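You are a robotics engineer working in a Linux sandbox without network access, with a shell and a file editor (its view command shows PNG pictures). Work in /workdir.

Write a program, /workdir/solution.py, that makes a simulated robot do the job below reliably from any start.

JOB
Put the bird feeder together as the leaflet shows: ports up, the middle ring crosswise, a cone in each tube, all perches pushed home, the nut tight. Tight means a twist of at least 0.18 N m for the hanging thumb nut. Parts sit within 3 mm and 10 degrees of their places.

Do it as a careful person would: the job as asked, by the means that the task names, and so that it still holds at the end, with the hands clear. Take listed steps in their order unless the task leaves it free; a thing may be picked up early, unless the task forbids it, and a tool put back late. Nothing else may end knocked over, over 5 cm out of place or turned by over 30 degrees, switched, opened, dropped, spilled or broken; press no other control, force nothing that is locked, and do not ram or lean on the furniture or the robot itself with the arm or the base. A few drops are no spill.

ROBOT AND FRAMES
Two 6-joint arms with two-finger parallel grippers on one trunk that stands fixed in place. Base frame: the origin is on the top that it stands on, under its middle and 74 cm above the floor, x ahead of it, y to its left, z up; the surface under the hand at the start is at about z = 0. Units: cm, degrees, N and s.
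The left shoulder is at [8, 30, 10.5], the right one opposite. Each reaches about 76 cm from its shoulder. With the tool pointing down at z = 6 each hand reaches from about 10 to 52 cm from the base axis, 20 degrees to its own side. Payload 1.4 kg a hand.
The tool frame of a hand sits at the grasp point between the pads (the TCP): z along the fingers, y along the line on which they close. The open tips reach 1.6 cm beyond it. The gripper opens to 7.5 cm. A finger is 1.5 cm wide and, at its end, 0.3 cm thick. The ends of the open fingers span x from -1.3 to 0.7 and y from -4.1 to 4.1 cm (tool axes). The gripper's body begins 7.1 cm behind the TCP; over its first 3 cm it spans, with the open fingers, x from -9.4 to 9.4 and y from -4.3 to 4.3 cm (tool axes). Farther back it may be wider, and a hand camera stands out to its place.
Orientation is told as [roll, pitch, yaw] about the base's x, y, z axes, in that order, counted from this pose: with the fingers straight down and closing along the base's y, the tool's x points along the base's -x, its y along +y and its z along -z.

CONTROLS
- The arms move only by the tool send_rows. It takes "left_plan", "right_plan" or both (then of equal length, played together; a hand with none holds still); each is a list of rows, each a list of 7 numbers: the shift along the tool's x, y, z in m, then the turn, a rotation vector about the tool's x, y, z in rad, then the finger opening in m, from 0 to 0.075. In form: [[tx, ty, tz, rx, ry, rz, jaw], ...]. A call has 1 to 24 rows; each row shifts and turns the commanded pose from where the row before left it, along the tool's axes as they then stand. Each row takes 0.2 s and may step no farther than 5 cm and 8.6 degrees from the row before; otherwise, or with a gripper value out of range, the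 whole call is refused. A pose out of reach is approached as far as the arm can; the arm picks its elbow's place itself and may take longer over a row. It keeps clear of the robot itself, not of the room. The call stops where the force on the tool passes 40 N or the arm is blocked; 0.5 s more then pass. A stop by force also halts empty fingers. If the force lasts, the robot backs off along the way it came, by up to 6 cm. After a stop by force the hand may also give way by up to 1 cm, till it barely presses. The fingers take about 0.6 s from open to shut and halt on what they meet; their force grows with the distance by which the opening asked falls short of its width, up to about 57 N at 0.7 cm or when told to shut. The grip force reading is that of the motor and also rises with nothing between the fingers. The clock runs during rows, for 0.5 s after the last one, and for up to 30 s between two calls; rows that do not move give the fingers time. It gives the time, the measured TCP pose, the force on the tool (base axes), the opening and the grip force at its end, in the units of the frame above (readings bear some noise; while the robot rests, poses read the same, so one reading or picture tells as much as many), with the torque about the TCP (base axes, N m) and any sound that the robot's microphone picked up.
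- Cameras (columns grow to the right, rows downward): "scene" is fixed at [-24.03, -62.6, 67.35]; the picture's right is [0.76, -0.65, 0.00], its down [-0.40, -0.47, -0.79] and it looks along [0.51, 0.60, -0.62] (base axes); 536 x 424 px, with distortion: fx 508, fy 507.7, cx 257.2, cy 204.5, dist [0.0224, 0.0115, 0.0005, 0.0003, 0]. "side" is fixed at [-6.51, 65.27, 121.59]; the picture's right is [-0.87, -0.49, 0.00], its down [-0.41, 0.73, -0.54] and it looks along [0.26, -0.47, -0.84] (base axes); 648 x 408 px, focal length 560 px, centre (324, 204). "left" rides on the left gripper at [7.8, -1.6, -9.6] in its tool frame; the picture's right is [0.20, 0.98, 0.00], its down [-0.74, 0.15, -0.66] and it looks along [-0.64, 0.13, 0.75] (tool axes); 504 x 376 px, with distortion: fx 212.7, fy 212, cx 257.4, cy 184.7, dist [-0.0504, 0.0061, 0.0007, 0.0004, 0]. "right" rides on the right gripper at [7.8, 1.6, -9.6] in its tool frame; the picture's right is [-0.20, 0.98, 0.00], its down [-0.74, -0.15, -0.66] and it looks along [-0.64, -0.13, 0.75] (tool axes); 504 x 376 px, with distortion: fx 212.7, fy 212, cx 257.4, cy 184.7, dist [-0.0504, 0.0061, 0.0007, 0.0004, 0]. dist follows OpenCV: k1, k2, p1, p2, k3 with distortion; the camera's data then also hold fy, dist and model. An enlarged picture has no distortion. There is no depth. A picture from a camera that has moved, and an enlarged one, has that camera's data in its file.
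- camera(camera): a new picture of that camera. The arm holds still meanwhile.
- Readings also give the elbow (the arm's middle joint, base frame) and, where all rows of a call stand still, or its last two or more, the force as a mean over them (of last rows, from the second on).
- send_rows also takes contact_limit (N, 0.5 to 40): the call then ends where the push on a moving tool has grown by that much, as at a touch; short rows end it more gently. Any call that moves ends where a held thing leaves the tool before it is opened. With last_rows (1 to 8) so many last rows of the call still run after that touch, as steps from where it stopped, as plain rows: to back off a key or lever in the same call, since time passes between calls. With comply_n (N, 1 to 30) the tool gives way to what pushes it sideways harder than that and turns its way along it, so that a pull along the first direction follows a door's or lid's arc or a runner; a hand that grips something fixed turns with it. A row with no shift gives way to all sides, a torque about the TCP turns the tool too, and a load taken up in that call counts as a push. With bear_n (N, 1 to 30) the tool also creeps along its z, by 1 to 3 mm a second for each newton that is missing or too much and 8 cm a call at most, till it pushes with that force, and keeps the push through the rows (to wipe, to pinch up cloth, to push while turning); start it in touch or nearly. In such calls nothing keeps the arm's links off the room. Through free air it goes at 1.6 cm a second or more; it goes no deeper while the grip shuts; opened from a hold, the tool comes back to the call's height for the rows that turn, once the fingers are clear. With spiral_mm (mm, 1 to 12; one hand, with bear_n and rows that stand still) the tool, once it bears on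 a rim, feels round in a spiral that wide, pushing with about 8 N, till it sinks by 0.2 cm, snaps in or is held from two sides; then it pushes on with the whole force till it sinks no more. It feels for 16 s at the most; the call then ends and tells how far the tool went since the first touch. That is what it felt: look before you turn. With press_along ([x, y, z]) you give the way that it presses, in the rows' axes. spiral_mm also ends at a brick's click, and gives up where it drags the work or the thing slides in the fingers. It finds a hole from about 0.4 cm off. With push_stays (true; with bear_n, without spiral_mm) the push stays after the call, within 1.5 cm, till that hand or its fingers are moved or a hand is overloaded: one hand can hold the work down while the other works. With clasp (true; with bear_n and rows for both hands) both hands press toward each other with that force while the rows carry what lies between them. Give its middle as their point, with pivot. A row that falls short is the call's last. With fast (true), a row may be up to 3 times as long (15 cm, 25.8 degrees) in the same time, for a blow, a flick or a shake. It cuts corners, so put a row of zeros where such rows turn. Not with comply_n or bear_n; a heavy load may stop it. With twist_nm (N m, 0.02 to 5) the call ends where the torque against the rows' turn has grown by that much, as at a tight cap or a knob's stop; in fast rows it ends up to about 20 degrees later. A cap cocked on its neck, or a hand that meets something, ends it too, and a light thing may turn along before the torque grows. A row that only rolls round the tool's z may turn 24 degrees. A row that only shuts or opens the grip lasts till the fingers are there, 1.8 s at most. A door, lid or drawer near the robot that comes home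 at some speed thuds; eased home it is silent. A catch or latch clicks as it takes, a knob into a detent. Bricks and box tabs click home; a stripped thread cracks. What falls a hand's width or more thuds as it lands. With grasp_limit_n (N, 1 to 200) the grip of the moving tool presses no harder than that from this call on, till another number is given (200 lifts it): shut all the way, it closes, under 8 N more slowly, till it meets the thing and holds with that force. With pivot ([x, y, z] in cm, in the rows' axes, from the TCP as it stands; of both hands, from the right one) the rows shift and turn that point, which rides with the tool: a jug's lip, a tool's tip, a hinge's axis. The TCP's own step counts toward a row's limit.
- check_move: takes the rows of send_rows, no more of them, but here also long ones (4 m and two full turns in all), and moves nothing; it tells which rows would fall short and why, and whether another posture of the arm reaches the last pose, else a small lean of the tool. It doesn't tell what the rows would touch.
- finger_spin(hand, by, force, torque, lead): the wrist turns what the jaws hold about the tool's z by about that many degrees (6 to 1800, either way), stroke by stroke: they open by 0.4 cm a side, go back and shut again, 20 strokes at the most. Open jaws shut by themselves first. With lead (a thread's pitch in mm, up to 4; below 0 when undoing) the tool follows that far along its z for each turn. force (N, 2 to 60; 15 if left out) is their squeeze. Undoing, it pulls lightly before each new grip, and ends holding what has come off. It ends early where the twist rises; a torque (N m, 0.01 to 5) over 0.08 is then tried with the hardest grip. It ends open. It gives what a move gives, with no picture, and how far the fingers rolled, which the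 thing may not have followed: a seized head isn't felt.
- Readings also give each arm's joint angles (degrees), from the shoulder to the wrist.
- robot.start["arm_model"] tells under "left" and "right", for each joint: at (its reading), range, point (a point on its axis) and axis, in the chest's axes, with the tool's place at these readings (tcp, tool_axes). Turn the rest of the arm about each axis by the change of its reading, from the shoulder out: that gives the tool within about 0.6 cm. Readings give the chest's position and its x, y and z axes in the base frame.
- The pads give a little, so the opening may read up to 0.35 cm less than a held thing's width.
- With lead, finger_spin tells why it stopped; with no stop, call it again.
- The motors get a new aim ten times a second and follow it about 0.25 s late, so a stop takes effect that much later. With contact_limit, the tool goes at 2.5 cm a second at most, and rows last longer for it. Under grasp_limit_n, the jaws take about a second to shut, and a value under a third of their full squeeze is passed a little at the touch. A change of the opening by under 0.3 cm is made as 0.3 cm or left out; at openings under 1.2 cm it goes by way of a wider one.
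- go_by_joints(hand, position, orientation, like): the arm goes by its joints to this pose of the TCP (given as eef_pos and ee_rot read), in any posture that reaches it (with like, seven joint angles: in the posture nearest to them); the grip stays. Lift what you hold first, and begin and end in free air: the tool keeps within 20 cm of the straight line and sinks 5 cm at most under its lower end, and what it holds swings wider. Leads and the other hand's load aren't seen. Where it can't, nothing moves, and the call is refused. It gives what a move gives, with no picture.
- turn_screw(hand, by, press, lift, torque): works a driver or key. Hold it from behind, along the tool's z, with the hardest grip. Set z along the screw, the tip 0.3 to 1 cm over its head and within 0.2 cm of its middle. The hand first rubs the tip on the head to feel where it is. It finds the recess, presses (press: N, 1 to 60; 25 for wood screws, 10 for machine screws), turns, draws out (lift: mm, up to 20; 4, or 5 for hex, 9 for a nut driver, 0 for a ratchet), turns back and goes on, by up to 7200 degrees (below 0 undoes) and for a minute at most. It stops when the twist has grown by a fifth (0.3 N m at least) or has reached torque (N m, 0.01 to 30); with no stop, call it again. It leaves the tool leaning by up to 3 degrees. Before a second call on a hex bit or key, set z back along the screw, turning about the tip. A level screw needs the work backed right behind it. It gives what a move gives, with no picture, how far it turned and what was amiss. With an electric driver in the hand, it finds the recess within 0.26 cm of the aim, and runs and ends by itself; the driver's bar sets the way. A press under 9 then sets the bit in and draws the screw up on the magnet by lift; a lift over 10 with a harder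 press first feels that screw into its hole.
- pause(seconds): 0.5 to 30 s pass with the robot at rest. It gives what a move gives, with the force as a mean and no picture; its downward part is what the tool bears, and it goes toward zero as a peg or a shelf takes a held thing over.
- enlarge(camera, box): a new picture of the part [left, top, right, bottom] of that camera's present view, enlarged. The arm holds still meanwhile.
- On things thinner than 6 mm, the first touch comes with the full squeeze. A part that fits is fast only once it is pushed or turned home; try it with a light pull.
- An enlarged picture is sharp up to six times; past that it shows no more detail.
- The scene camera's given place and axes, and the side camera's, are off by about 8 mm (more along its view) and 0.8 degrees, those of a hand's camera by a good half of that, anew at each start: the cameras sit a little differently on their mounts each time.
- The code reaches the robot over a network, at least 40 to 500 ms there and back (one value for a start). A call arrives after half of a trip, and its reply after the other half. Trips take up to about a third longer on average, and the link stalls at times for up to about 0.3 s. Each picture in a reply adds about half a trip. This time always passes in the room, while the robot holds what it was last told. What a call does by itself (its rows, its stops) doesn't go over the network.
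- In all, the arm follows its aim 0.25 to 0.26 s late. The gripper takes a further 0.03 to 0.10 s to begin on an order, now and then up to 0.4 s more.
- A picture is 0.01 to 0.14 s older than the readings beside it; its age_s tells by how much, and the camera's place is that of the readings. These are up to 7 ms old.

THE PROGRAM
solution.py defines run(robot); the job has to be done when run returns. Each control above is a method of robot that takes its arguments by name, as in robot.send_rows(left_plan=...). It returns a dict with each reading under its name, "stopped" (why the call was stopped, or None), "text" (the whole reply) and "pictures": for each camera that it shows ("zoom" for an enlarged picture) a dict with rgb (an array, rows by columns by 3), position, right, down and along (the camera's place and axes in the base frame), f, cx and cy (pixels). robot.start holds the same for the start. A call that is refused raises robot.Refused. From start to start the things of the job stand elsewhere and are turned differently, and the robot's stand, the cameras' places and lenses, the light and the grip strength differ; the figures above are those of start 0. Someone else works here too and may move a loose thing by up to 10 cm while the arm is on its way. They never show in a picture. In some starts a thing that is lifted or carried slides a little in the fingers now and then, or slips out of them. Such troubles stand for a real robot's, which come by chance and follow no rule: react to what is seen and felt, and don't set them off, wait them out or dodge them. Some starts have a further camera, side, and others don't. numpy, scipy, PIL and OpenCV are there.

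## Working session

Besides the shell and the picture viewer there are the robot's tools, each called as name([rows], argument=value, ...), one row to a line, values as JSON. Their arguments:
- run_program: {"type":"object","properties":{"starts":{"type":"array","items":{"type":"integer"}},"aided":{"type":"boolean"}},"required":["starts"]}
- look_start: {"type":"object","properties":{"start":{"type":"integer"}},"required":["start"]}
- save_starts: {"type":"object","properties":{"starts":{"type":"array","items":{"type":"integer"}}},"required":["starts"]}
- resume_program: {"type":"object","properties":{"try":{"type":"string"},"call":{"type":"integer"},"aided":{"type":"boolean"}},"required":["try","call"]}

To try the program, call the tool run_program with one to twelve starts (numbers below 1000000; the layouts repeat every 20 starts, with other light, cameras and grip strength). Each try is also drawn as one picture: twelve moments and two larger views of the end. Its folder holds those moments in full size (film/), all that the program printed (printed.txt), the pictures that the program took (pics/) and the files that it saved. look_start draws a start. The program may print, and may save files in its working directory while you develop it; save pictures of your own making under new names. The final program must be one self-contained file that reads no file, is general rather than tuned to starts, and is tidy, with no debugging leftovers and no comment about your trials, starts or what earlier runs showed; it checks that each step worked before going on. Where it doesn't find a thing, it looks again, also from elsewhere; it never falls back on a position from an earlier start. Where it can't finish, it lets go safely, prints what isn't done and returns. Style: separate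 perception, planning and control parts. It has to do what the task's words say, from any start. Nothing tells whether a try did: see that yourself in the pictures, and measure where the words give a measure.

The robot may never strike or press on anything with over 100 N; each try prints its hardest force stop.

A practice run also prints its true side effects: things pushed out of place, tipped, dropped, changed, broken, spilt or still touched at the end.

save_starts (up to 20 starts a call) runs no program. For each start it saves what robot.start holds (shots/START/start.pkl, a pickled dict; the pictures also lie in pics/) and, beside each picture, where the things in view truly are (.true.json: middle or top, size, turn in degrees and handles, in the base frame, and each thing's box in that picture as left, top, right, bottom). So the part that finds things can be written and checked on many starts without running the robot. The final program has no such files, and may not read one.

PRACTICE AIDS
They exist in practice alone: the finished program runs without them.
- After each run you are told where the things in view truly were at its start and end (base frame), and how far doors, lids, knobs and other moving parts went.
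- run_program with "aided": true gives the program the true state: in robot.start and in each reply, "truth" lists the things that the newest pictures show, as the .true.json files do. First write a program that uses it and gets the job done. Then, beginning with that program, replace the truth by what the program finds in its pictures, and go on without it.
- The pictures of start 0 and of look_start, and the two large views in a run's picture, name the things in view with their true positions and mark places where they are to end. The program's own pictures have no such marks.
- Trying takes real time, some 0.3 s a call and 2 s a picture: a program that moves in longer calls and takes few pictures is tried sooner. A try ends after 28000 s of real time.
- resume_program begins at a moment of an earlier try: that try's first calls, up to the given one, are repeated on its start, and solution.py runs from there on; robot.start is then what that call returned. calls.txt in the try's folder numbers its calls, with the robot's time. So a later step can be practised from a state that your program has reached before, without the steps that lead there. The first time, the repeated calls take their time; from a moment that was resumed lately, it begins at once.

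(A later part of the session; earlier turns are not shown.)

```bash
cd /workdir; cat src/50_space.py src/55_plan.py
```

```text
# ======================================================================================
# Planning: free space and paths
# ======================================================================================

def balls(points, radius):
    spheres = np.full((np.size(points) // 3, 4), float(radius))
    spheres[:, :3] = points
    return spheres


def rod_of_balls(start, end, count, radius):
    return balls(start + np.arange(count)[:, None] / (count - 1) * (end - start), radius)


FINGER_BALLS = balls(np.r_[FINGERS[1].marks[::5], FINGERS[1].sample(30)], 0.15)
PALM_BALLS = np.r_[
    balls(np.linspace((-8.9, -3.8, -6.7), (-8.9, 3.8, -6.7), 13), 0.5),
    balls(list(itertools.product((-7.9, -4.4, -0.9), (-2.8, 0, 2.8), [-8.0])), 1.8),
    balls(np.linspace((-4.4, 0, -11), (-4.4, 0, -18), 3), 3.2),
    balls([(-8, 0, -10.5)], 1.8)]
PLATE = np.array(list(itertools.product((-2, 2), (-9, -6, 6, 9), [-5.8])))


class Body:
    """An arm in one posture, as balls: where it truly is, or where its motors' readings put it."""

    def __init__(self, arm, q, opening=OPEN, told=False):
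        links = arm.motors.links(q - arm.offsets) if told else arm.chain.links(q)
        self.tool, (foot, shoulder, elbow, wrist, cross, _), axes = links
        camera = arm.mount[:3, 3]
        finger = FINGER_BALLS + [0, opening / 2, 0, 0]
        gripper = np.vstack([finger, finger * [1, -1, 1, 1], PALM_BALLS, balls(camera, 1.6),
                             balls(camera - (0.4, 0, 1.6), 1.9), rod_of_balls((-1, 0, -11.7), camera, 6, 0.7)])
        gripper[:, :3] = transform(self.tool, gripper[:, :3])
        motor = ((cross - wrist) @ axes[4]) * axes[4]
        self.fingers = gripper[:2 * len(finger)]
        self.hand = np.vstack([self.fingers[::5], gripper[2 * len(finger):], balls(wrist, 5),
                               rod_of_balls(cross + 0.2 * motor, cross + 0.8 * motor, 2, 3.9)])
        self.moving = np.vstack([self.hand, balls(elbow, 6), rod_of_balls(elbow + 3 * Z, wrist, 8, 5)])
        self.upper = np.vstack([balls(foot + PLATE, 2), balls([foot - 2 * Z, shoulder - 1.6 * Z], 5.6),
                                rod_of_balls(shoulder, elbow, 10, 4.6)])
        self.all = np.vstack([self.moving, self.upper])


def gap_between(first, second):
    return (cdist(first[:, :3], second[:, :3]) - first[:, 3:] - second[:, 3]).min()


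def arms_gap(arm, q, other_q):
    """How far two arms are apart, in truth and by the readings that the robot itself goes by."""
    return min(gap_between(Body(arm, q, arm.opening, told).all,
                           Body(arm.partner, other_q, arm.partner.opening, told).all) for told in (False, True))


TRUNK_BALLS = np.r_[balls(np.linspace((0, 0, 8), (0, 0, 60), 20), 3), balls((0, 0, 2), 6.5)]
LEVERS = np.array([45, 45, 40, 28, 22, 13])     # about how far a joint moves the hand, per radian
FAR = 5.0


def travel(start, goal):
    return norm((goal - start) * LEVERS)


def screened(points, eye, spheres):
    """Which of the points the balls hide from the eye."""
    rays, centres = points - eye, spheres[:, :3] - eye
    along = np.clip(unit(rays) @ centres.T, 0, norm(rays, axis=1, keepdims=True))
    return np.any(np.sum(centres ** 2, 1) - 2 * along * (unit(rays) @ centres.T) + along ** 2 < spheres[:, 3] ** 2, 1)


class Space:
    """The room that one arm has among the things, and beside the other arm in the given postures."""

    def __init__(self, arm, scene, without=(), partner=None):
        self.arm, self.scene, other = arm, scene, arm.partner
        parts = [part for part in scene.parts if part not in without]
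        carriers = (None, other) if partner is None else (None,)
        self.things = cKDTree(np.concatenate([scene.fixtures] + [part.points for part in parts
                                                                 if part.carrier in carriers]))
        self.robot = [np.concatenate([TRUNK_BALLS] + [Body(other, q, other.opening, told).all
                                                      for q in ([other.q] if partner is None else partner)])
                      for told in (False, True)]
        self.load = np.concatenate([np.zeros((0, 3))] + [transform(part.pose, part.kind.points)
                                                         for part in parts if part.carrier is arm])

    def gap(self, spheres):
        """How far the balls are from all things, up to FAR."""
        return self.things.query(spheres[:, :3], distance_upper_bound=2 * FAR + 1)[0] - spheres[:, 3]

    def clearance(self, q, opening=None):
        opening = self.arm.opening if opening is None else opening
        body = Body(self.arm, q, opening)
        load = balls(transform(body.tool, self.load[::3]), 0.1)
        own = min(gap_between(np.vstack([body.hand, load]), body.upper),
                  gap_between(np.vstack([body.moving, load]), self.robot[False]))
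        if own < FAR + 2:
            told = Body(self.arm, q, opening, True)
            own = min(own + 0.5, gap_between(told.hand, told.upper), gap_between(told.moving, self.robot[True]))
        moving = np.vstack([body.moving, body.fingers, load, body.upper[-6:]])
        floor = moving[:, 2] - moving[:, 3] + 0.3
        floor -= self.scene.level(moving) if floor.min() < FAR else 0
        return min(FAR, own - 0.6, floor.min(), self.gap(moving).min())

    def advance(self, start, goal, needs):
        """The last posture on the straight way to the goal that keeps the clearance needs(q)."""
        way, gone, last = max(travel(start, goal), 1e-6), 0, start
        while last is not goal:
            q = start + (goal - start) * gone / way if gone < way else goal
            spare = self.clearance(q) - needs(q)
            if spare < 0:
                break
            last, gone = q, gone + 0.6 + 0.8 * spare
        return last

    def route(self, start, goal, margin):
        """Joint waypoints of a free way to the goal, or None. Grows a tree from either end."""
        ends = [(q, self.clearance(q) - 0.3) for q in (start, goal)]

        def needs(q):
            return min(margin, *(gap + 0.04 * margin * travel(end, q) for end, gap in ends))

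        if self.advance(start, goal, needs) is goal:
            return [goal]
        chain, trees = self.arm.chain, [[[start]], [[goal]]]
        for attempt in range(700):
            spot = start + (goal - start) * CHANCE.random()
            spot += CHANCE.normal(size=6) * CHANCE.uniform(2, min(8 + attempt / 6, 35)) / LEVERS
            spot, branches = np.clip(spot, chain.low + 0.05, chain.high - 0.05), {}
            for k in (attempt % 2, 1 - attempt % 2):
                branch = min(trees[k], key=lambda way: travel(way[-1], spot))
                end = self.advance(branch[-1], spot, needs)
                branches[k] = branch + [end if end is spot else 0.2 * branch[-1] + 0.8 * end]
                if end is not spot and travel(branch[-1], end) < 1.5:
                    break
                trees[k].append(branches[k])
                spot = branches[k][-1]
            if len(branches) == 2 and branches[0][-1] is branches[1][-1]:
                return self.shortened(branches[0] + branches[1][-2::-1], needs)[1:]
        return None

    def shortened(self, way, needs):
        """Cuts the corners of a way, and leaves out the waypoints that aren't needed."""
        for _ in range(12 * len(way)):
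            if len(way) < 3:
                break
            k = CHANCE.integers(1, len(way) - 1)
            before, after = way[k - 1], way[k + 1]
            inner = CHANCE.dirichlet((1, 4, 1)) @ way[k - 1:k + 2]
            if self.advance(before, after, needs) is after:
                del way[k]
            elif self.advance(inner, after, needs) is after and self.advance(inner, before, needs) is before:
                way[k] = inner
        return way

    def comfort(self, tool, opening=None, clearance=0.0):
        """From 0 to 1, how far a pose is from joint limits and from touching; 0 if it won't do."""
        q = self.arm.chain.reach(tool)
        if q is None:
            return 0
        room = self.clearance(q, opening) - clearance
        return 0 if room < 0 else min(0.4 + 0.5 * room, 1) * np.clip(0.3 + self.arm.chain.ease(q) / 25, 0.1, 1)


# ======================================================================================
# Planning: where to look from, how to grasp, where to work
# ======================================================================================

SIGHT = np.array([1.8, 0, 3.0])         # the camera has a free view through this point of the tool
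HOVER = shift(4.5 * Z)
CHANCE = np.random.default_rng(0)


def climb(merit, low, high, draws=1000, steps=120):
    """The values in these bounds with the highest merit found; None if none has any."""
    starts = CHANCE.uniform(low, high, (draws, len(low)))
    peaks = []
    for best, values in sorted(((merit(values), values) for values in starts), key=lambda peak: -peak[0])[:4]:
        for size in np.geomspace(0.06, 0.01, steps):
            step = np.clip(values + CHANCE.normal(0, size * np.subtract(high, low)), low, high)
            best, values = max((best, values), (merit(step), step), key=lambda peak: peak[0])
        peaks.append((best, values))
    best, values = max(peaks, key=lambda peak: peak[0])
    print("   climb", merit.__qualname__.split(".")[0], np.array([peak[0] for peak in peaks]), values.round())  # DEV
    return values if best > 0 else None


def aimed(arm, target, aside, tilt, lean, roll, distance):
    """A pose of the hand from which its camera looks at the target."""
    eye = arm.camera[:3, 3]
    return (hand_pose(target, heading(target - arm.foot) + aside, tilt) @ turn(X, lean) @ turn(Z, roll)
            @ shift(-eye - distance * unit(SIGHT - eye)))


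def detail(view, points):
    """From 0 to 1, how well a view shows each of these points of the table."""
    rays = view.eye - points
    free = read_pixels(view.free, view.project(points)[None])[0] * (-rays @ view.pose[:3, 2] > 1)
    return free * np.minimum(1, np.maximum(unit(rays)[:, 2], points[:, 2] > 8) * 900 / np.sum(rays ** 2, 1))


def survey_postures(space, points, count, tilts=(-25, 30), clearance=3.5):
    """Postures whose views between them show the points several times over."""
    arm, options = space.arm, []
    for _ in range(6000):
        tool = aimed(arm, CHANCE.choice(points), *CHANCE.uniform((-180, tilts[0], -30, 0, 23), (180, tilts[1], 30, 0, 34)))
        if len(options) < 10 * count + 20 and space.comfort(tool, clearance=clearance) > 0.45:
            options.append((arm.chain.reach(tool), detail(arm.prospect(tool), points)))
    wanted, chosen = np.ones(len(points)), []
    while options and len(chosen) < count:
        q, shown = options.pop(np.argmax([wanted @ shown for _, shown in options]))
        wanted *= 1 - 0.5 * shown
        chosen.append(q)
    return chosen


def tour(start, postures):
    """The postures in an order that keeps the way short."""
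    order, left = [start], list(postures)
    while left:
        order.append(left.pop(np.argmin([travel(order[-1], q) for q in left])))
    return order[1:]


def grasp_at(point, azimuth, tilt):
    """The hand with its finger tips either side of the point."""
    return hand_pose(point, azimuth, tilt) @ shift((-np.clip(tilt / 75, -0.5, 0.56), 0, -1.58))


def grasp_of(kind, azimuth, tilt, foot=(0, 0, 0)):
    """The hand that holds such a part upright with its foot there."""
    return grasp_at(foot + kind.grip * Z + kind.bite * direction(azimuth), azimuth, tilt)


def opening_for(kind):
    return min(OPEN, kind.width + 1.8)


def crossing(scene, arm, spot):
    """By how many degrees the arm has to swing past the base to get there."""
    inward = -np.sign(arm.foot[1])
    return max(0, inward * (heading(spot - arm.foot) - heading(scene.base.middle - arm.foot)))


def ease_of(space, tool, opening):
    """How comfortable it is to come down to a pose from above."""
    ease = space.comfort(tool, opening, 0.2)
    ease = ease and min(ease, *(space.comfort(shift(height * Z) @ tool, opening, 0.2)
                                for height in (1.5, 3, HOVER[2, 3])))
    return ease / (1 + crossing(space.scene, space.arm, tool[:3, 3]) / 20)


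def meeting(scene, ring, perch, side):
    """Poses of the ring and of the perch in its socket's mouth that suit both arms."""
    arms = holder, pusher = ring.carrier, perch.carrier
    spaces = [Space(arm, scene, partner=[]) for arm in arms]
    mouth = socket_pose(side, 0)
    across = heading((inverse(ring.pose @ mouth))[:3, 1]) - heading(inverse(perch.pose)[:3, 2])

    def poses(values):
        *spot, aside, tilt, roll, twist = values
        place = hand_pose(spot, heading(spot - holder.foot) + aside, tilt) @ turn(Z, roll) @ ring.pose
        return place, mouth @ turn(Z, across + twist)

    def merit(values):
        place, seat = poses(values)
        tools = [place @ inverse(ring.pose)] + [place @ seat @ shift(out * Z) @ inverse(perch.pose) for out in (-1.8, 4)]
        postures, ease = [], 1
        for arm, tool in zip((holder, pusher, pusher), tools):
            postures.append(arm.chain.reach(tool, -20))
            if postures[-1] is None:
                return -9
            ease = min(ease, arm.chain.ease(postures[-1]) / 26)
        if ease < 0.3:
            return ease - 5
        gap = arms_gap(holder, *postures[:2])
        room = min(spaces[0].clearance(postures[0]), spaces[1].clearance(postures[1]),
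                   spaces[1].clearance(postures[2]) + 1)
        if min(gap - 0.8, room - 1.5) < 0:
            return min(gap - 0.8, room - 1.5) / 5
        off_base = norm(((place @ seat)[:3, 3] - scene.base.middle)[:2])
        return (ease + min(gap / 2, 1) + room / FAR + 0.3 * min(off_base / 14, 1) - 2.3
                - 0.004 * sum(crossing(scene, arm, values[:3]) for arm in arms)
                - 0.01 * values[2] - 0.5 * np.sin(np.radians(values[6])) ** 2)

    values = climb(merit, (12, -28, 6, -80, 0, -150, -90), (48, 28, 35, 80, 90, 150, 270), 2500)
    if values is None:
        raise Trouble("no room to bring a perch to its ring")
    return poses(values)


def lookout(space, points, distances, liking=lambda eye: 1, blinds=()):
    """A posture from which the camera sees all the points, the present one if that will do."""
    arm = space.arm

    def worth(tool):
        q, view = arm.chain.reach(tool), arm.prospect(tool)
        if q is None:
            return -9
        seen = view.shows(view.project(points), 15) & unhidden(points, view, [*view.blinds, *blinds])
        lack = np.mean(~seen) + max(0, 1 - space.clearance(q, OPEN) / 2.5) + max(0, 1 - arm.chain.ease(q) / 8)
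        return liking(view.eye) - 0.3 - (1 + 3 * lack if lack else 0)

    def pose(values):
        return aimed(arm, points.mean(0) + values[:3], *values[3:])

    if worth(arm.goal) > 0.5 and norm(arm.prospect(arm.goal).eye - points.mean(0)) < distances[1] + 3:
        return arm.q_goal
    values = climb(lambda values: worth(pose(values)), (-8, -8, -10, -90, 0, -25, -40, distances[0]),
                   (8, 8, 10, 90, 85, 25, 40, distances[1]), 400, 60)
    return None if values is None else arm.chain.reach(pose(values))


def sidestep(space):
    """A posture near the present one that is well clear of everything."""
    arm = space.arm

    def merit(change):
        q = arm.q_goal + change
        spare = min(space.clearance(q) - 3, (arm.chain.ease(q) - 5) / 5, 1)
        return spare + (1 - travel(arm.q_goal, q) / 60 if spare > 0 else 0)

    change = climb(merit, [-0.8] * 6, [0.8] * 6, 150, 40)
    return arm.home if change is None else arm.q_goal + change


def top_grasps(part):
    """(liking, pose of the hand) for taking a part from above."""
    axis = part.place[:3, 2]
    if part.kind is PERCH:
        under = 0.6 if part.middle[2] > 1.5 else 0.25
        return [(1 - (abs(tilt + 12) + abs(lean)) / 100, shift(part.middle) @ turn(axis, lean)
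                 @ grasp_at(end * axis - under * Z, heading(end * axis), tilt))
                for end in (0.5, -0.5) for tilt in (0, -10, -20) for lean in range(-30, 31, 10)]
    foot, yaw = part.place[:3, 3], heading(part.place[:3, 0])
    if abs(axis[2]) < 0.9:
        return [(1 - (abs(tilt) + abs(lean)) / 100, shift(part.middle) @ turn(axis, lean)
                 @ grasp_at(0.3 * axis - 0.5 * Z, heading(end * axis), tilt))
                for end in (1, -1) for tilt in (0, 15, -15) for lean in range(-30, 31, 15)]
    if part.kind in RINGS:
        return [(1 - (abs(tilt) + abs(aside)) / 100, grasp_at(foot + 0.5 * Z, yaw + side + aside, tilt))
                for side in (0, 180) for aside in range(-45, 46, 15) for tilt in range(-30, 21, 10)]
    return [(1 - abs(tilt) / 150, grasp_at(foot + part.kind.grip * Z, azimuth, tilt))
            for azimuth in range(0, 360, 15) for tilt in range(-30, 31, 15)]


def threading_ways(scene, kind, seat):
    """(ease, arm, grasp, yaw of the part) for bringing a part down the rod to that pose."""
    foot, ways = scene.base.place[:3, 3], []
    for arm in scene.arms:
        space = Space(arm, scene, without=[scene.held_by(arm), scene.base], partner=[])
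        for tilt, azimuth in itertools.product(kind.tilts, range(-120, 121, 6)):
            ease = min(space.comfort(grasp_of(kind, azimuth, tilt, foot + height * Z), OPEN, 0.6)
                       for height in np.linspace(seat[2, 3], ROD_TOP + 2.5, 4))
            aside = wrapped(azimuth - heading(seat[:3, 0]), 180) if kind.period > 1 else 0
            if ease and abs(aside) < 58:
                ease *= 1 - (abs(aside) + abs(wrapped(azimuth - heading(foot - arm.foot)))) / 400
                ways.append((ease, arm, grasp_of(kind, aside, tilt), azimuth - aside))
    if not ways:
        raise Trouble(f"no hand can bring the {kind.name} down the rod")
    return sorted(ways, key=lambda way: -way[0])


def stroke_range(scene, arm, tilt, heights):
    """The azimuths, in clockwise order, through which a hand with that tilt can turn the nut."""
    space = Space(arm, scene, without=[scene.held_by(arm)], partner=[])
    spots = transform(scene.base.place, np.outer(heights, Z))

    def free(azimuth):
        postures = [arm.chain.reach(grasp_of(NUT, azimuth, tilt, spot)) for spot in spots]
        return all(q is not None and arm.chain.ease(q) > 8 and space.clearance(q, 4) > 0.3 for q in postures)

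    runs = [list(run) for is_free, run in itertools.groupby(range(150, -151, -3), free) if is_free]
    return max(runs, key=len, default=[0])


def holding(part, spot, yaw):
    """The pose of the hand that holds its part upright at the spot."""
    return shift(spot) @ turn(Z, yaw) @ inverse(part.pose)


def palm_gap(part):
    """How far the edge of the hand's body stays from the axis of the part that it holds."""
    axis = inverse(part.pose)
    return -transform(axis, PALM_EDGE)[:2] @ unit(axis[:2, 2])


def handiest(scene, parts, ways):
    """(arm, part, its pose, grasp, yaw on the rod) for taking up one of the parts in one of the ways.

    A part looks the same from several sides, so its pose may be told as turned. None if no way will do.
    """
    distinct = {}
    for ease, arm, grasp, yaw in ways:
        distinct.setdefault((arm, grasp.round(3).tobytes()), (ease, arm, grasp, yaw))
    options = []
    for part in parts:
        spaces = {arm: Space(arm, scene, without=[part], partner=[]) for arm in scene.arms}
        for angle in range(0, 360, max(part.kind.period, 10)):
            pose = part.place @ turn(Z, angle)
            options += [(ease * ease_of(spaces[arm], pose @ grasp, opening_for(part.kind)), arm, part, pose, grasp, yaw)
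                        for ease, arm, grasp, yaw in distinct.values()]
    best = max(options, key=lambda option: option[0])
    print("   handiest", best[1].name, round(best[0], 2), round(best[-1]))  # DEV
    return best[1:] if best[0] else None


def staging_place(scene, part, taker, grasp):
    """Where a held part can be set down so that an arm can take it up with that grasp, or None."""
    giver, opening = part.carrier, opening_for(part.kind)
    spaces = [Space(arm, scene, without=[part], partner=[]) for arm in (giver, taker)]
    corners, outline = np.concatenate(scene.trays), part.kind.points[::5]

    def place(values):
        spot = np.r_[values[:2], 0]
        azimuth = heading(spot - taker.foot) + values[2]
        return shift(spot + scene.level(spot[None]) * Z) @ turn(Z, azimuth - heading(grasp[:3, 2])) @ part.rest

    def turned(values):
        return place(values) @ turn(Z, values[3] // part.kind.period * part.kind.period)

    def merit(values):
        room = min(3, spaces[0].gap(balls(transform(place(values), outline), 0)).min())
        ease = ease_of(spaces[1], place(values) @ grasp, opening) if room > 1.2 else 0
        return ease and ease * room * ease_of(spaces[0], turned(values) @ inverse(part.pose), opening)

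    values = climb(merit, (*corners.min(0) - 3, -60, 0), (*corners.max(0) + 3, 60, 359), 3000, 40)
    return None if values is None else turned(values)


def spare_place(scene, part):
    """Where a held part can be set down out of the way."""
    arm, kind = part.carrier, part.kind
    space, corners = Space(arm, scene, without=[part], partner=[]), np.concatenate(scene.trays)
    if kind is PERCH:
        return part.origin
    lying = make_pose(part.origin[:3, :3], part.rest[:3, 3] * Z)

    def place(values):
        spot = np.r_[values[:2], 0]
        return shift(spot + scene.level(spot[None]) * Z) @ turn(Z, values[2]) @ lying

    def merit(values):
        room = min(FAR, space.gap(balls(transform(place(values), kind.points[::5]), 0)).min())
        ease = ease_of(space, place(values) @ inverse(part.pose), opening_for(kind)) if room > 1.2 else 0
        return ease * room / (1 + norm(values[:2] - part.middle[:2]) / 50)

    values = climb(merit, (*corners.min(0), 0), (*corners.max(0), 360), 2000, 40)
    if values is None:
        raise Trouble(f"no room to set the {kind.name} down")
    return place(values)
```

```bash
cd /workdir; cat src/60_arm.py src/70_work.py
```

```text
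# ======================================================================================
# Control: the arms
# ======================================================================================

MAX_ROWS = 24
FRICTION_LAG = np.radians([0.1, 0.1, 0.07, 0.25, 0.28, 0.3])
COMPLIANCE = 0.01 / np.array([350, 380, 380, 20, 20, 20])      # radians for each N cm
NO_PUSH = np.zeros(3), np.eye(4)
PACE = np.array([40, 40, 35, 30, 25, 25])                       # cm of way that a radian counts for


def eased(count):
    """Fractions of a move that start and end gently."""
    t = np.arange(1, count + 1) / count
    return t if count < 4 else 0.5 * t + 0.25 * (1 - np.cos(np.pi * t))


def take_picture(robot, camera, box):
    """A camera's view, or that box of it enlarged."""
    reply = robot.camera(camera=camera) if box is None else robot.enlarge(camera=camera, box=box)
    DEV.last = reply  # DEV
    return View(reply["pictures"][camera if box is None else "zoom"])


def play(paths, rest=0, **options):
    """Leads each arm through its true joint angles, then rests; tells if a wanted touch ended it."""
    aims = {arm: arm.aims_for(path, 3 if options.get("fast") else 1) for arm, path in paths.items()}
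    count = max(map(len, aims.values())) - 1 + rest
    aims = {arm: poses + poses[-1:] * (count + 1 - len(poses)) for arm, poses in aims.items()}
    lead = next(iter(aims))
    for first in range(0, count, MAX_ROWS):
        legs = {arm: poses[first:first + MAX_ROWS + 1] for arm, poses in aims.items()}
        plans = {arm.name + "_plan": arm.rows_for(leg) for arm, leg in legs.items()}
        try:
            reply = lead.robot.send_rows(**plans, **options)
        except lead.robot.Refused as refusal:
            for arm in legs:
                arm.q_goal = arm.q
            raise Trouble(f"a move was refused: {refusal}") from refusal
        lead.read(reply)
        lead.partner.read(reply)
        stop = reply["stopped"] or ("out of reach" if "out of reach" in reply["text"] else None)
        for arm, leg in legs.items():
            arm.aim = leg[-1]
            if stop:
                arm.halted(leg, reply["text"])
        DEV.move(lead, plans, options, reply)  # DEV
        if stop and "twist_nm" in options and ("torque" in stop or "twist" in stop):
            return True
        for arm in (lead, lead.partner):
            if stop and f"({arm.name} hand): the held thing left" in stop and arm.jaw < OPEN:
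                arm.set_jaw(OPEN)
        if stop:
            raise Trouble(f"the {lead.name} arm was stopped: {stop}")
    return False


class Arm:
    """Moves one arm in true poses, by way of what its motors have to read for them."""

    def __init__(self, robot, name):
        start = robot.start
        self.robot, self.name = robot, name
        self.motors = Chain(start["arm_model"][name], start["chest position"])
        self.chain = copy.copy(self.motors)
        self.offsets = np.zeros(6)
        self.partner = None
        self.read(start)
        self.aim = self.told            # the commanded pose, as the motors tell poses
        self.home = self.q_goal = self.q
        self.lead = np.zeros(6)         # how far the command runs ahead, against friction
        self.push = NO_PUSH             # the force that it exerts, and where on the tool
        self.jaw = OPEN
        self.lens = View(start["pictures"][name])
        self.camera = self.mount = inverse(self.told) @ self.lens.pose

    def read(self, reply):
        angles = Rotation.from_euler("xyz", reply[self.name + "_ee_rot"], degrees=True)
        self.told = make_pose(angles.as_matrix(), reply[self.name + "_eef_pos"]) @ FINGERS_DOWN
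        self.q_told = np.radians(reply[self.name + "_joint angles"])[JOINTS]
        self.q_told = self.joints_for(self.told)
        self.width = reply[self.name + "_gripper_width"]
        self.force = np.array(reply.get(self.name + "_mean force", reply[self.name + "_force"]))
        self.torque = np.array(reply[self.name + "_wrist_torque"])

    def joints_for(self, told):
        q = self.motors.solve(told, self.q_told)
        return self.q_told if q is None else q

    def true_joints(self, q_told):
        return q_told + self.offsets + self.motors.sag(q_told)

    def told_for(self, q):
        return self.motors.forward(q - self.offsets - self.motors.sag(q - self.offsets))

    @property
    def q(self):
        return self.true_joints(self.q_told)

    @property
    def place(self):
        return self.chain.forward(self.q)

    @property
    def goal(self):
        return self.chain.forward(self.q_goal)

    @property
    def calibrated(self):
        return self.offsets.any()

    @property
    def foot(self):
        return self.chain.points[0]

    @property
    def opening(self):
        return max(self.width, self.jaw)

    @property
    def lag(self):
        """How far something keeps the hand from its goal."""
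        return self.place[:3, 3] - self.goal[:3, 3]

    def grips(self, part):
        return self.jaw == 0 and -0.45 < self.width - part.kind.width < 0.35

    def adopt(self, offsets, camera, foot):
        """Takes on a calibration."""
        self.q_goal = self.q_goal + offsets - self.offsets
        self.offsets, self.camera = offsets, camera
        self.chain = copy.copy(self.motors)
        self.chain.low, self.chain.high = self.motors.low + offsets, self.motors.high + offsets
        self.chain.move(shift(foot))

    def prospect(self, tool, opening=OPEN):
        """The view, without a picture of its own, that the camera would have from that pose."""
        view = copy.copy(self.lens)
        view.pose, view.blinds = tool @ self.camera, hand_shapes(tool, opening)
        return view

    def look(self, points=None):
        """A picture of the hand's camera, enlarged to frame the points if there are any."""
        view = take_picture(self.robot, self.name, None if points is None else self.prospect(self.place).frame(points))
        view.q, view.hand, view.width = self.q_told, self.name, self.width
        self.locate(view)
        view.blinds += hand_shapes(self.partner.place, self.partner.width)
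        DEV.view(self, view, DEV.last)  # DEV
        return view

    def locate(self, view):
        tool = self.chain.forward(self.true_joints(view.q))
        view.pose, view.blinds = tool @ self.camera, hand_shapes(tool, view.width)

    def aims_for(self, path, stride):
        """The commanded poses, from the present one on, that lead through the joint angles."""
        aims, before, (force, rider) = [self.aim], self.q, self.push
        for q in path:
            share = np.clip((q - before) / np.radians(0.1), -1, 1)
            self.lead = self.lead * (1 - np.abs(share)) + FRICTION_LAG * share
            self.q_goal = before = q
            strain = COMPLIANCE * (force @ self.chain.jacobian(q, rider)[1][:3])
            step = difference(self.told_for(q + self.lead + strain), aims[-1])
            pieces = int(max(norm(step[:3]) / 4.8, norm(step[3:]) / np.radians(8.3)) / stride) + 1
            aims += [nudged(aims[-1], step * (k + 1) / pieces) for k in range(pieces)]
        return aims

    def rows_for(self, aims):
        steps = [inverse(a) @ b for a, b in zip(aims, aims[1:])]
        return [np.r_[step[:3, 3] / 100, rotation_vector(step[:3, :3]), self.jaw / 100].round(9).tolist()
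                for step in steps]

    def halted(self, leg, text):
        """Finds the commanded pose again after a stop on the way through these aims."""
        self.aim, self.q_goal = self.told, self.q
        self.lead, self.push = np.zeros(6), NO_PUSH
        if "on the row's line" in text:
            line = [nudged(a, t * difference(b, a)) for a, b in zip(leg, leg[1:])
                    for t in np.linspace(0, 1, 20)]
            self.aim = min(line, key=lambda aim: norm(difference(aim, self.told) / doubt(1, 10)))

    def sweep(self, waypoints, speed=22, rest=1):
        """Goes by the joints through the waypoints, at about that many cm a second."""
        path, q = [], self.q_goal
        for goal in waypoints:
            way = np.abs((goal - q) * PACE).max()
            path += [q + (goal - q) * t for t in eased(int(way / (0.2 * speed)) + 1)]
            q = goal
        return play({self: path}, rest)

    def path_through(self, poses):
        q, path = self.q_goal, []
        for pose in poses:
            solved = self.chain.solve(pose, q)
            q = q if solved is None else solved
            path.append(q)
        return path

    def line(self, goal, speed=8, rest=0, **options):
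        """Goes straight to a pose, at about that many cm a second."""
        start, step = self.goal, difference(goal, self.goal)
        count = int(max(norm(step[:3]), 20 * norm(step[3:])) / (0.2 * speed)) + 1
        return play({self: self.path_through(nudged(start, step * t) for t in eased(count))}, rest, **options)

    def swing(self, spot, degrees, speed=35, **options):
        """Goes round the vertical through the spot, at about that many degrees a second."""
        start = shift(-spot) @ self.goal
        poses = [shift(spot) @ turn(Z, degrees * t) @ start for t in eased(int(abs(degrees) / (0.2 * speed)) + 1)]
        return play({self: self.path_through(poses)}, **options)

    def trim(self):
        """After a move through free air: learns from how far the arm has ended off its goal."""
        miss = difference(self.told, self.told_for(self.q_goal))
        self.aim = nudged(self.aim, miss * np.repeat([0.4, 0.2], 3))
        return norm(miss[:3])

    def settle(self, goal, within=0.15, tries=3):
        """Goes straight to a pose in free air, and again while it ends too far off."""
        for _ in range(tries):
            self.line(goal, 6)
            if self.trim() < within:
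                break

    @contextmanager
    def backing_out(self):
        """Takes the hand straight back to where it is now if there is trouble."""
        start = self.goal
        try:
            yield
        except Trouble:
            self.push = self.partner.push = NO_PUSH
            with suppress(Trouble):
                self.line(start, 4)
            raise

    def exert(self, force, point):
        """From the next move on, the hand pushes with that force at that point."""
        self.push = force, shift(transform(inverse(self.goal), point))

    def bear_down(self, forces, point):
        """Presses down at the point with one of the forces after the other."""
        for force in forces:
            self.exert(-force * Z, point)
            play({self: [self.q_goal]})

    def set_jaw(self, opening, **options):
        self.jaw = min(OPEN, opening)
        return play({self: []}, 1, **options)


# ======================================================================================
# Control: looking round and handling things
# ======================================================================================

class Bench:
    """The two arms, what they know of the room, and the ways in which they keep that up to date."""

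    def __init__(self, robot):
        self.robot = robot
        self.arms = left, right = Arm(robot, "left"), Arm(robot, "right")
        left.partner, right.partner = right, left
        self.fixed = {name: View(picture) for name, picture in robot.start["pictures"].items()
                      if name in ("scene", "side")}
        self.scene = None
        self.leaflet = None             # points on the leaflet's board
        self.lost = list(KIT)           # the kinds of the loose parts whose places aren't known
        self.unfound = 0                # how many of them have been searched for in vain
        DEV.arms = self.arms  # DEV

    def make_way(self, arm, postures):
        """Takes the other arm aside if it is near any of these postures."""
        other = arm.partner
        if any(q is None for q in postures):
            raise Trouble(f"no fitting posture for the {arm.name} arm")
        if min(arms_gap(arm, q, other.q) for q in postures) < 2.5:
            self.go(other, sidestep(Space(other, self.scene, partner=[arm.q, *postures])), polite=False)

    def go(self, arm, q, polite=True):
        """Takes the arm to a posture through free air."""
        if q is None:
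            raise Trouble(f"no fitting posture for the {arm.name} arm")
        if polite:
            self.make_way(arm, [q])
        space = Space(arm, self.scene)
        way = space.route(arm.q_goal, q, 2.5) or space.route(arm.q_goal, q, 1.2)
        if way is None:
            raise Trouble(f"no free way for the {arm.name} arm")
        self.follow(arm, way)
        arm.trim()

    def follow(self, arm, way):
        """Goes through the waypoints, with an eye on the base where they lead near it."""
        rod = balls(transform(self.scene.base.place, np.linspace(0 * Z, ROD_TOP * Z, 8)), 0)
        for goal in way:
            start = arm.q_goal
            for end in np.linspace(start, goal, int(travel(start, goal) / 22) + 2)[1:]:
                hands = np.concatenate([Body(arm, mid).hand for mid in np.linspace(arm.q_goal, end, 3)])
                if gap_between(hands, rod) < (10 if arm.calibrated else 13) and travel(start, goal) > 1:
                    self.check_base()
                arm.sweep([end], rest=0)

    def check_base(self):
        """Makes sure that the base still stands where it did, if any camera can see it."""
        base = self.scene.base
        points = base.points[::40]
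        bodies = {arm: Body(arm, arm.q, arm.width).all for arm in self.arms}
        options = []
        riding = {arm: arm.prospect(arm.place, arm.width) for arm in self.arms if arm.calibrated}
        for camera, view in {**self.fixed, **riding}.items():
            spheres = np.concatenate([body for arm, body in bodies.items() if arm is not camera]
                                     + [balls(part.points[::4], 0.6) for part in self.scene.parts if part.carrier])
            seen = unhidden(points, view, view.blinds) & ~screened(points, view.eye, spheres)
            options.append((seen.mean() + 0.15 * (camera in self.arms), camera))
        share, camera = max(options, key=lambda option: option[0])
        if share > 0.5:
            around = np.concatenate([points + offset for offset in lattice(X, Y, 8, 8)])
            pose = base_shift(base, camera.look() if camera in self.arms else self.look_from(camera, around))
            if pose is not None:
                base.pose = pose
                raise Trouble("the base has been moved")
        else: DEV.notes.append(("shift", DEV.calls, "none", 0, 0, np.zeros(3)))  # DEV

    def look_from(self, name, points=None):
        """A picture of a fixed camera, enlarged to frame the points if there are any."""
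        view = take_picture(self.robot, name, None if points is None else self.fixed[name].frame(points))
        DEV.view(None, view, DEV.last)  # DEV
        return view

    def look_round(self, postures):
        """Views from those of each arm's postures that it can get to."""
        views = []
        for arm, wanted in postures.items():
            for q in tour(arm.q, wanted) + [arm.home]:
                space = Space(arm, self.scene)
                way = space.route(arm.q_goal, q, 3.5) if space.clearance(q) > 1 else None
                if way:
                    self.follow(arm, way)
                    play({arm: []}, 1)
                    views.append(arm.look())
        return views

    def table_points(self, arm):
        """Points of the table on this arm's side of the base."""
        points = TABLE[::12, ::12].reshape(-1, 3) + Z
        aside = (points[:, 1] - self.scene.base.place[1, 3]) * np.sign(arm.foot[1])
        return points[(aside > -8) & (aside < 52) & (points[:, 0] > 12) & (points[:, 0] < 52)
                      & (norm(points - arm.foot, axis=1) < 56)]

    def spot_base(self):
        """Roughly where the base stands. If need be the hands turn on the spot to look for it."""
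        for angle in (0, 35, -70):
            for arm in self.arms:
                arm.swing(arm.goal[:3, 3], angle)
            views = [self.look_from(name) for name in self.fixed]
            for arm in self.arms:
                views.append(arm.look())
                arm.lens.free = views[-1].free
            if (dish := spot_dish(views)) is not None:
                return dish
        raise Trouble("the base is nowhere to be seen")

    def survey(self):
        """Looks all over the table, calibrates the arms by it, and finds what stands there."""
        scene = self.scene = self.scene or Scene(self.arms, Part(BASE, shift(self.spot_base())))
        dish = scene.base.place[:3, 3]
        front = max(arm.motors.forward(arm.home)[0, 3] for arm in self.arms) + 13
        scene.fixtures = np.r_[(front, 0, 15) + lattice(Y, Z / 4, 70, 2),
                               (35, 0, 3.5) + lattice(X / 3, Y, 70, 2),
                               dish + Shape(lathe([(7, 0), (7, ROD_TOP), (0, ROD_TOP)])).sample(600)]
        rod = dish + np.outer((10, 18, 25), Z)
        spaces = [Space(arm, scene) for arm in self.arms]
        views = self.look_round({space.arm: survey_postures(space, self.table_points(space.arm), 12)
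                                 + survey_postures(space, rod, 3, (40, 65)) for space in spaces})
        self.check_base()
        pairs = match_views(views)
        for arm, calibration in zip(self.arms, calibrate_arms(self.arms, views, pairs)):
            arm.adopt(*calibration)
        self.reframe(np.eye(4), views)
        leaning = find_base(views, 2)
        scene.base.pose = shift(leaning[:3, 3] * (1, 1, 0))
        self.reframe(scene.base.pose @ turn(Z, heading(leaning[:3, 0])) @ inverse(leaning), views)
        self.leaflet = find_leaflet(triangulate(views, pairs))
        if self.leaflet is None:
            self.leaflet = (front, 0, 15) + lattice(Y, Z / 4, 70, 2)
        self.take_stock(views)

    def reframe(self, change, views):
        for arm in self.arms:
            arm.chain.move(change)
            for view in views:
                if view.hand == arm.name:
                    arm.locate(view)

    def take_stock(self, views):
        """Finds the trays and all loose parts anew."""
        scene = self.scene
        self.lost += [part.kind for part in scene.parts[1:]]
        scene.parts, scene.trays = [scene.base], find_trays(views)
        for anyhow, kind in itertools.product((False, True), dict.fromkeys([FULL_RING, HALF_RING] + KIT)):
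            rests = kind.rests if anyhow or kind is NUT else kind.rests[:1]
            for guess in seek(kind, rests, views, scene, self.lost.count(kind)) if kind in self.lost else ():
                scene.parts.append(Part(kind, guess.pose))
                self.lost.remove(kind)
        change = table_tilt(scene)
        self.reframe(change, views)
        for part in scene.parts:
            part.pose = scene.rested(part.kind, change @ part.pose)
        scene.fixtures = np.r_[self.leaflet, scene.tray_points()]
        self.unfound = len(self.lost)
        print("   lost", [kind.name for kind in self.lost])  # DEV

    def search(self):
        """Looks all over the table again."""
        for arm in self.arms:
            self.go(arm, arm.home)
        self.take_stock(self.look_round({arm: survey_postures(Space(arm, self.scene), self.table_points(arm), 12)
                                         for arm in self.arms}))

    def square_up(self):
        """Finds the base's place, and how its square rod is turned, from several sides."""
        base, whole, tops = self.scene.base, [], []
        for arm, aside in itertools.product(self.arms, (-20, 15)):
            marks = transform(base.place, np.outer((0, 12, ROD_TOP), Z))
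            wanted = direction(heading(arm.foot - marks[0]) + aside)
            q = lookout(Space(arm, self.scene), marks, (24, 32),
                        lambda eye: 1 - angle_between((eye - marks[0]) * (1, 1, 0), wanted) / 60)
            if q is not None:
                self.go(arm, q)
                self.check_base()
                whole.append(arm.look(base.surroundings(2)))
                tops.append(arm.look(transform(base.place, np.outer((14, 26), Z))))
        if len(whole) < 2:
            raise Trouble("the base can't be seen from two sides")
        guess = find_stack(base, whole, 3, 90)
        if guess.support < BASE.proof:
            raise Trouble("the base isn't where it was")
        rods = [Guess(BASE.shape, guess.pose @ turn(Z, yaw), doubt(0.1, [0.3, 0.3, 8]))
                for yaw in range(-45, 45, 15) if base.kind is BASE]
        for rod in rods:
            fit([rod], tops, 0.12)
        print("   yaw", guess.pose[:3, 3], round(guess.support, 2), [(round(heading(g.pose[:3, 0])), round(float(g.support), 2)) for g in rods])  # DEV
        best = max(rods, key=lambda rod: rod.support, default=guess)
        base.pose = shift(guess.pose[:3, 3] * (1, 1, 0)) @ turn(Z, heading(best.pose[:3, 0]))

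    def lose(self, part):
        self.scene.parts.remove(part)
        self.lost.append(part.kind)

    def views_of(self, arm, points, distances, liking, count=1):
        """Enlarged pictures of the points from up to so many different sides."""
        middle, views = points.mean(0), []

        def novelty(eye):
            return liking(eye) * (min([40] + [angle_between(eye - middle, view.eye - middle) for view in views]) / 40) ** 2

        for _ in range(count):
            q = lookout(Space(arm, self.scene), points, distances, novelty)
            if q is not None:
                self.go(arm, q)
                views.append(arm.look((points[:, None] + cube(2, 2)).reshape(-1, 3)))
        return views

    def inspect_nut(self, nut):
        """Takes a close look at how the nut lies."""
        for arm in sorted(self.arms, key=lambda arm: norm(arm.foot - nut.middle)):
            views = self.views_of(arm, nut.middle + lattice(X, Y, 2, 2), (17, 30),
                                  lambda eye: unit(eye - nut.middle)[2], 2)
            if views:
                guess = find_loose_nut(nut.middle * (1, 1, 0) + self.scene.level(nut.middle[None]) * Z, views)
                if guess.support > NUT.proof:
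                    nut.pose = guess.pose
                    return
        self.lose(nut)
        raise Trouble("the nut isn't where it was")

    def see_lying(self, arm, part):
        """Corrects the place of a part that lies before the arm's camera."""
        guess = find_lying(part, arm.look(part.surroundings(1.8)))
        if guess.support < part.kind.proof:
            self.lose(part)
            raise Trouble(f"the {part.kind.name} isn't where it was")
        part.place = guess.pose

    def see_held(self, part):
        """Corrects the place of a part in the fingers."""
        guess = find_held(part, part.carrier.look(part.surroundings(0.8)))
        if guess.support < part.kind.proof or not part.carrier.grips(part):
            raise Trouble(f"the {part.kind.name} doesn't sit in the fingers")
        part.place = guess.pose

    def grasp(self, arm, part):
        arm.set_jaw(0, grasp_limit_n=part.kind.squeeze)
        if not arm.grips(part):
            print("   width", arm.width)  # DEV
            arm.set_jaw(opening_for(part.kind))
            self.lose(part)
            raise Trouble(f"the fingers missed the {part.kind.name}")
        part.origin, part.pose, part.carrier = part.place, inverse(arm.place) @ part.place, arm
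        part.pose = shift(-transform(part.pose, part.kind.middle)[1] * Y) @ part.pose

    def take(self, arm, part, tool):
        """Picks a part up with the hand in that pose."""
        grasp = inverse(part.place) @ tool
        arm.jaw = OPEN
        self.make_way(arm, [arm.chain.reach(HOVER @ tool), arm.chain.reach(tool)])
        self.go(arm, arm.chain.reach(HOVER @ tool))
        self.see_lying(arm, part)
        tool = part.place @ grasp
        arm.jaw = opening_for(part.kind)
        arm.line(HOVER @ tool, rest=1)
        with arm.backing_out():
            arm.settle(tool, 0.12)
            self.grasp(arm, part)
            arm.line(HOVER @ tool, rest=1)
        self.see_held(part)

    def fetch(self, parts, arms):
        """Takes the handiest of these parts from above."""
        options = []
        for part, arm in itertools.product(parts, arms):
            space = Space(arm, self.scene, without=[part], partner=[])
            options += [(ease_of(space, tool, opening_for(part.kind)) * liking, arm, part, tool)
                        for liking, tool in top_grasps(part)]
        if not any(ease for ease, *_ in options):
            raise Trouble("no part that is needed next can be grasped")
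        _, arm, part, tool = max(options, key=lambda option: option[0])
        self.take(arm, part, tool)
        return part

    def let_go(self, part, way_out):
        """Opens the fingers and takes the hand off by that shift."""
        arm = part.carrier
        part.pose, part.carrier = part.place, None
        arm.set_jaw(opening_for(part.kind))
        arm.line(way_out @ arm.goal)
        arm.jaw = OPEN

    def put(self, part, place):
        """Sets a held part down."""
        arm, tool = part.carrier, place @ inverse(part.pose)
        self.make_way(arm, [arm.chain.reach(HOVER @ tool), arm.chain.reach(tool)])
        self.go(arm, arm.chain.reach(HOVER @ tool))
        with suppress(Trouble):
            self.see_held(part)
        arm.line(place @ inverse(part.pose), 5)
        self.let_go(part, HOVER)
        part.pose = place
```

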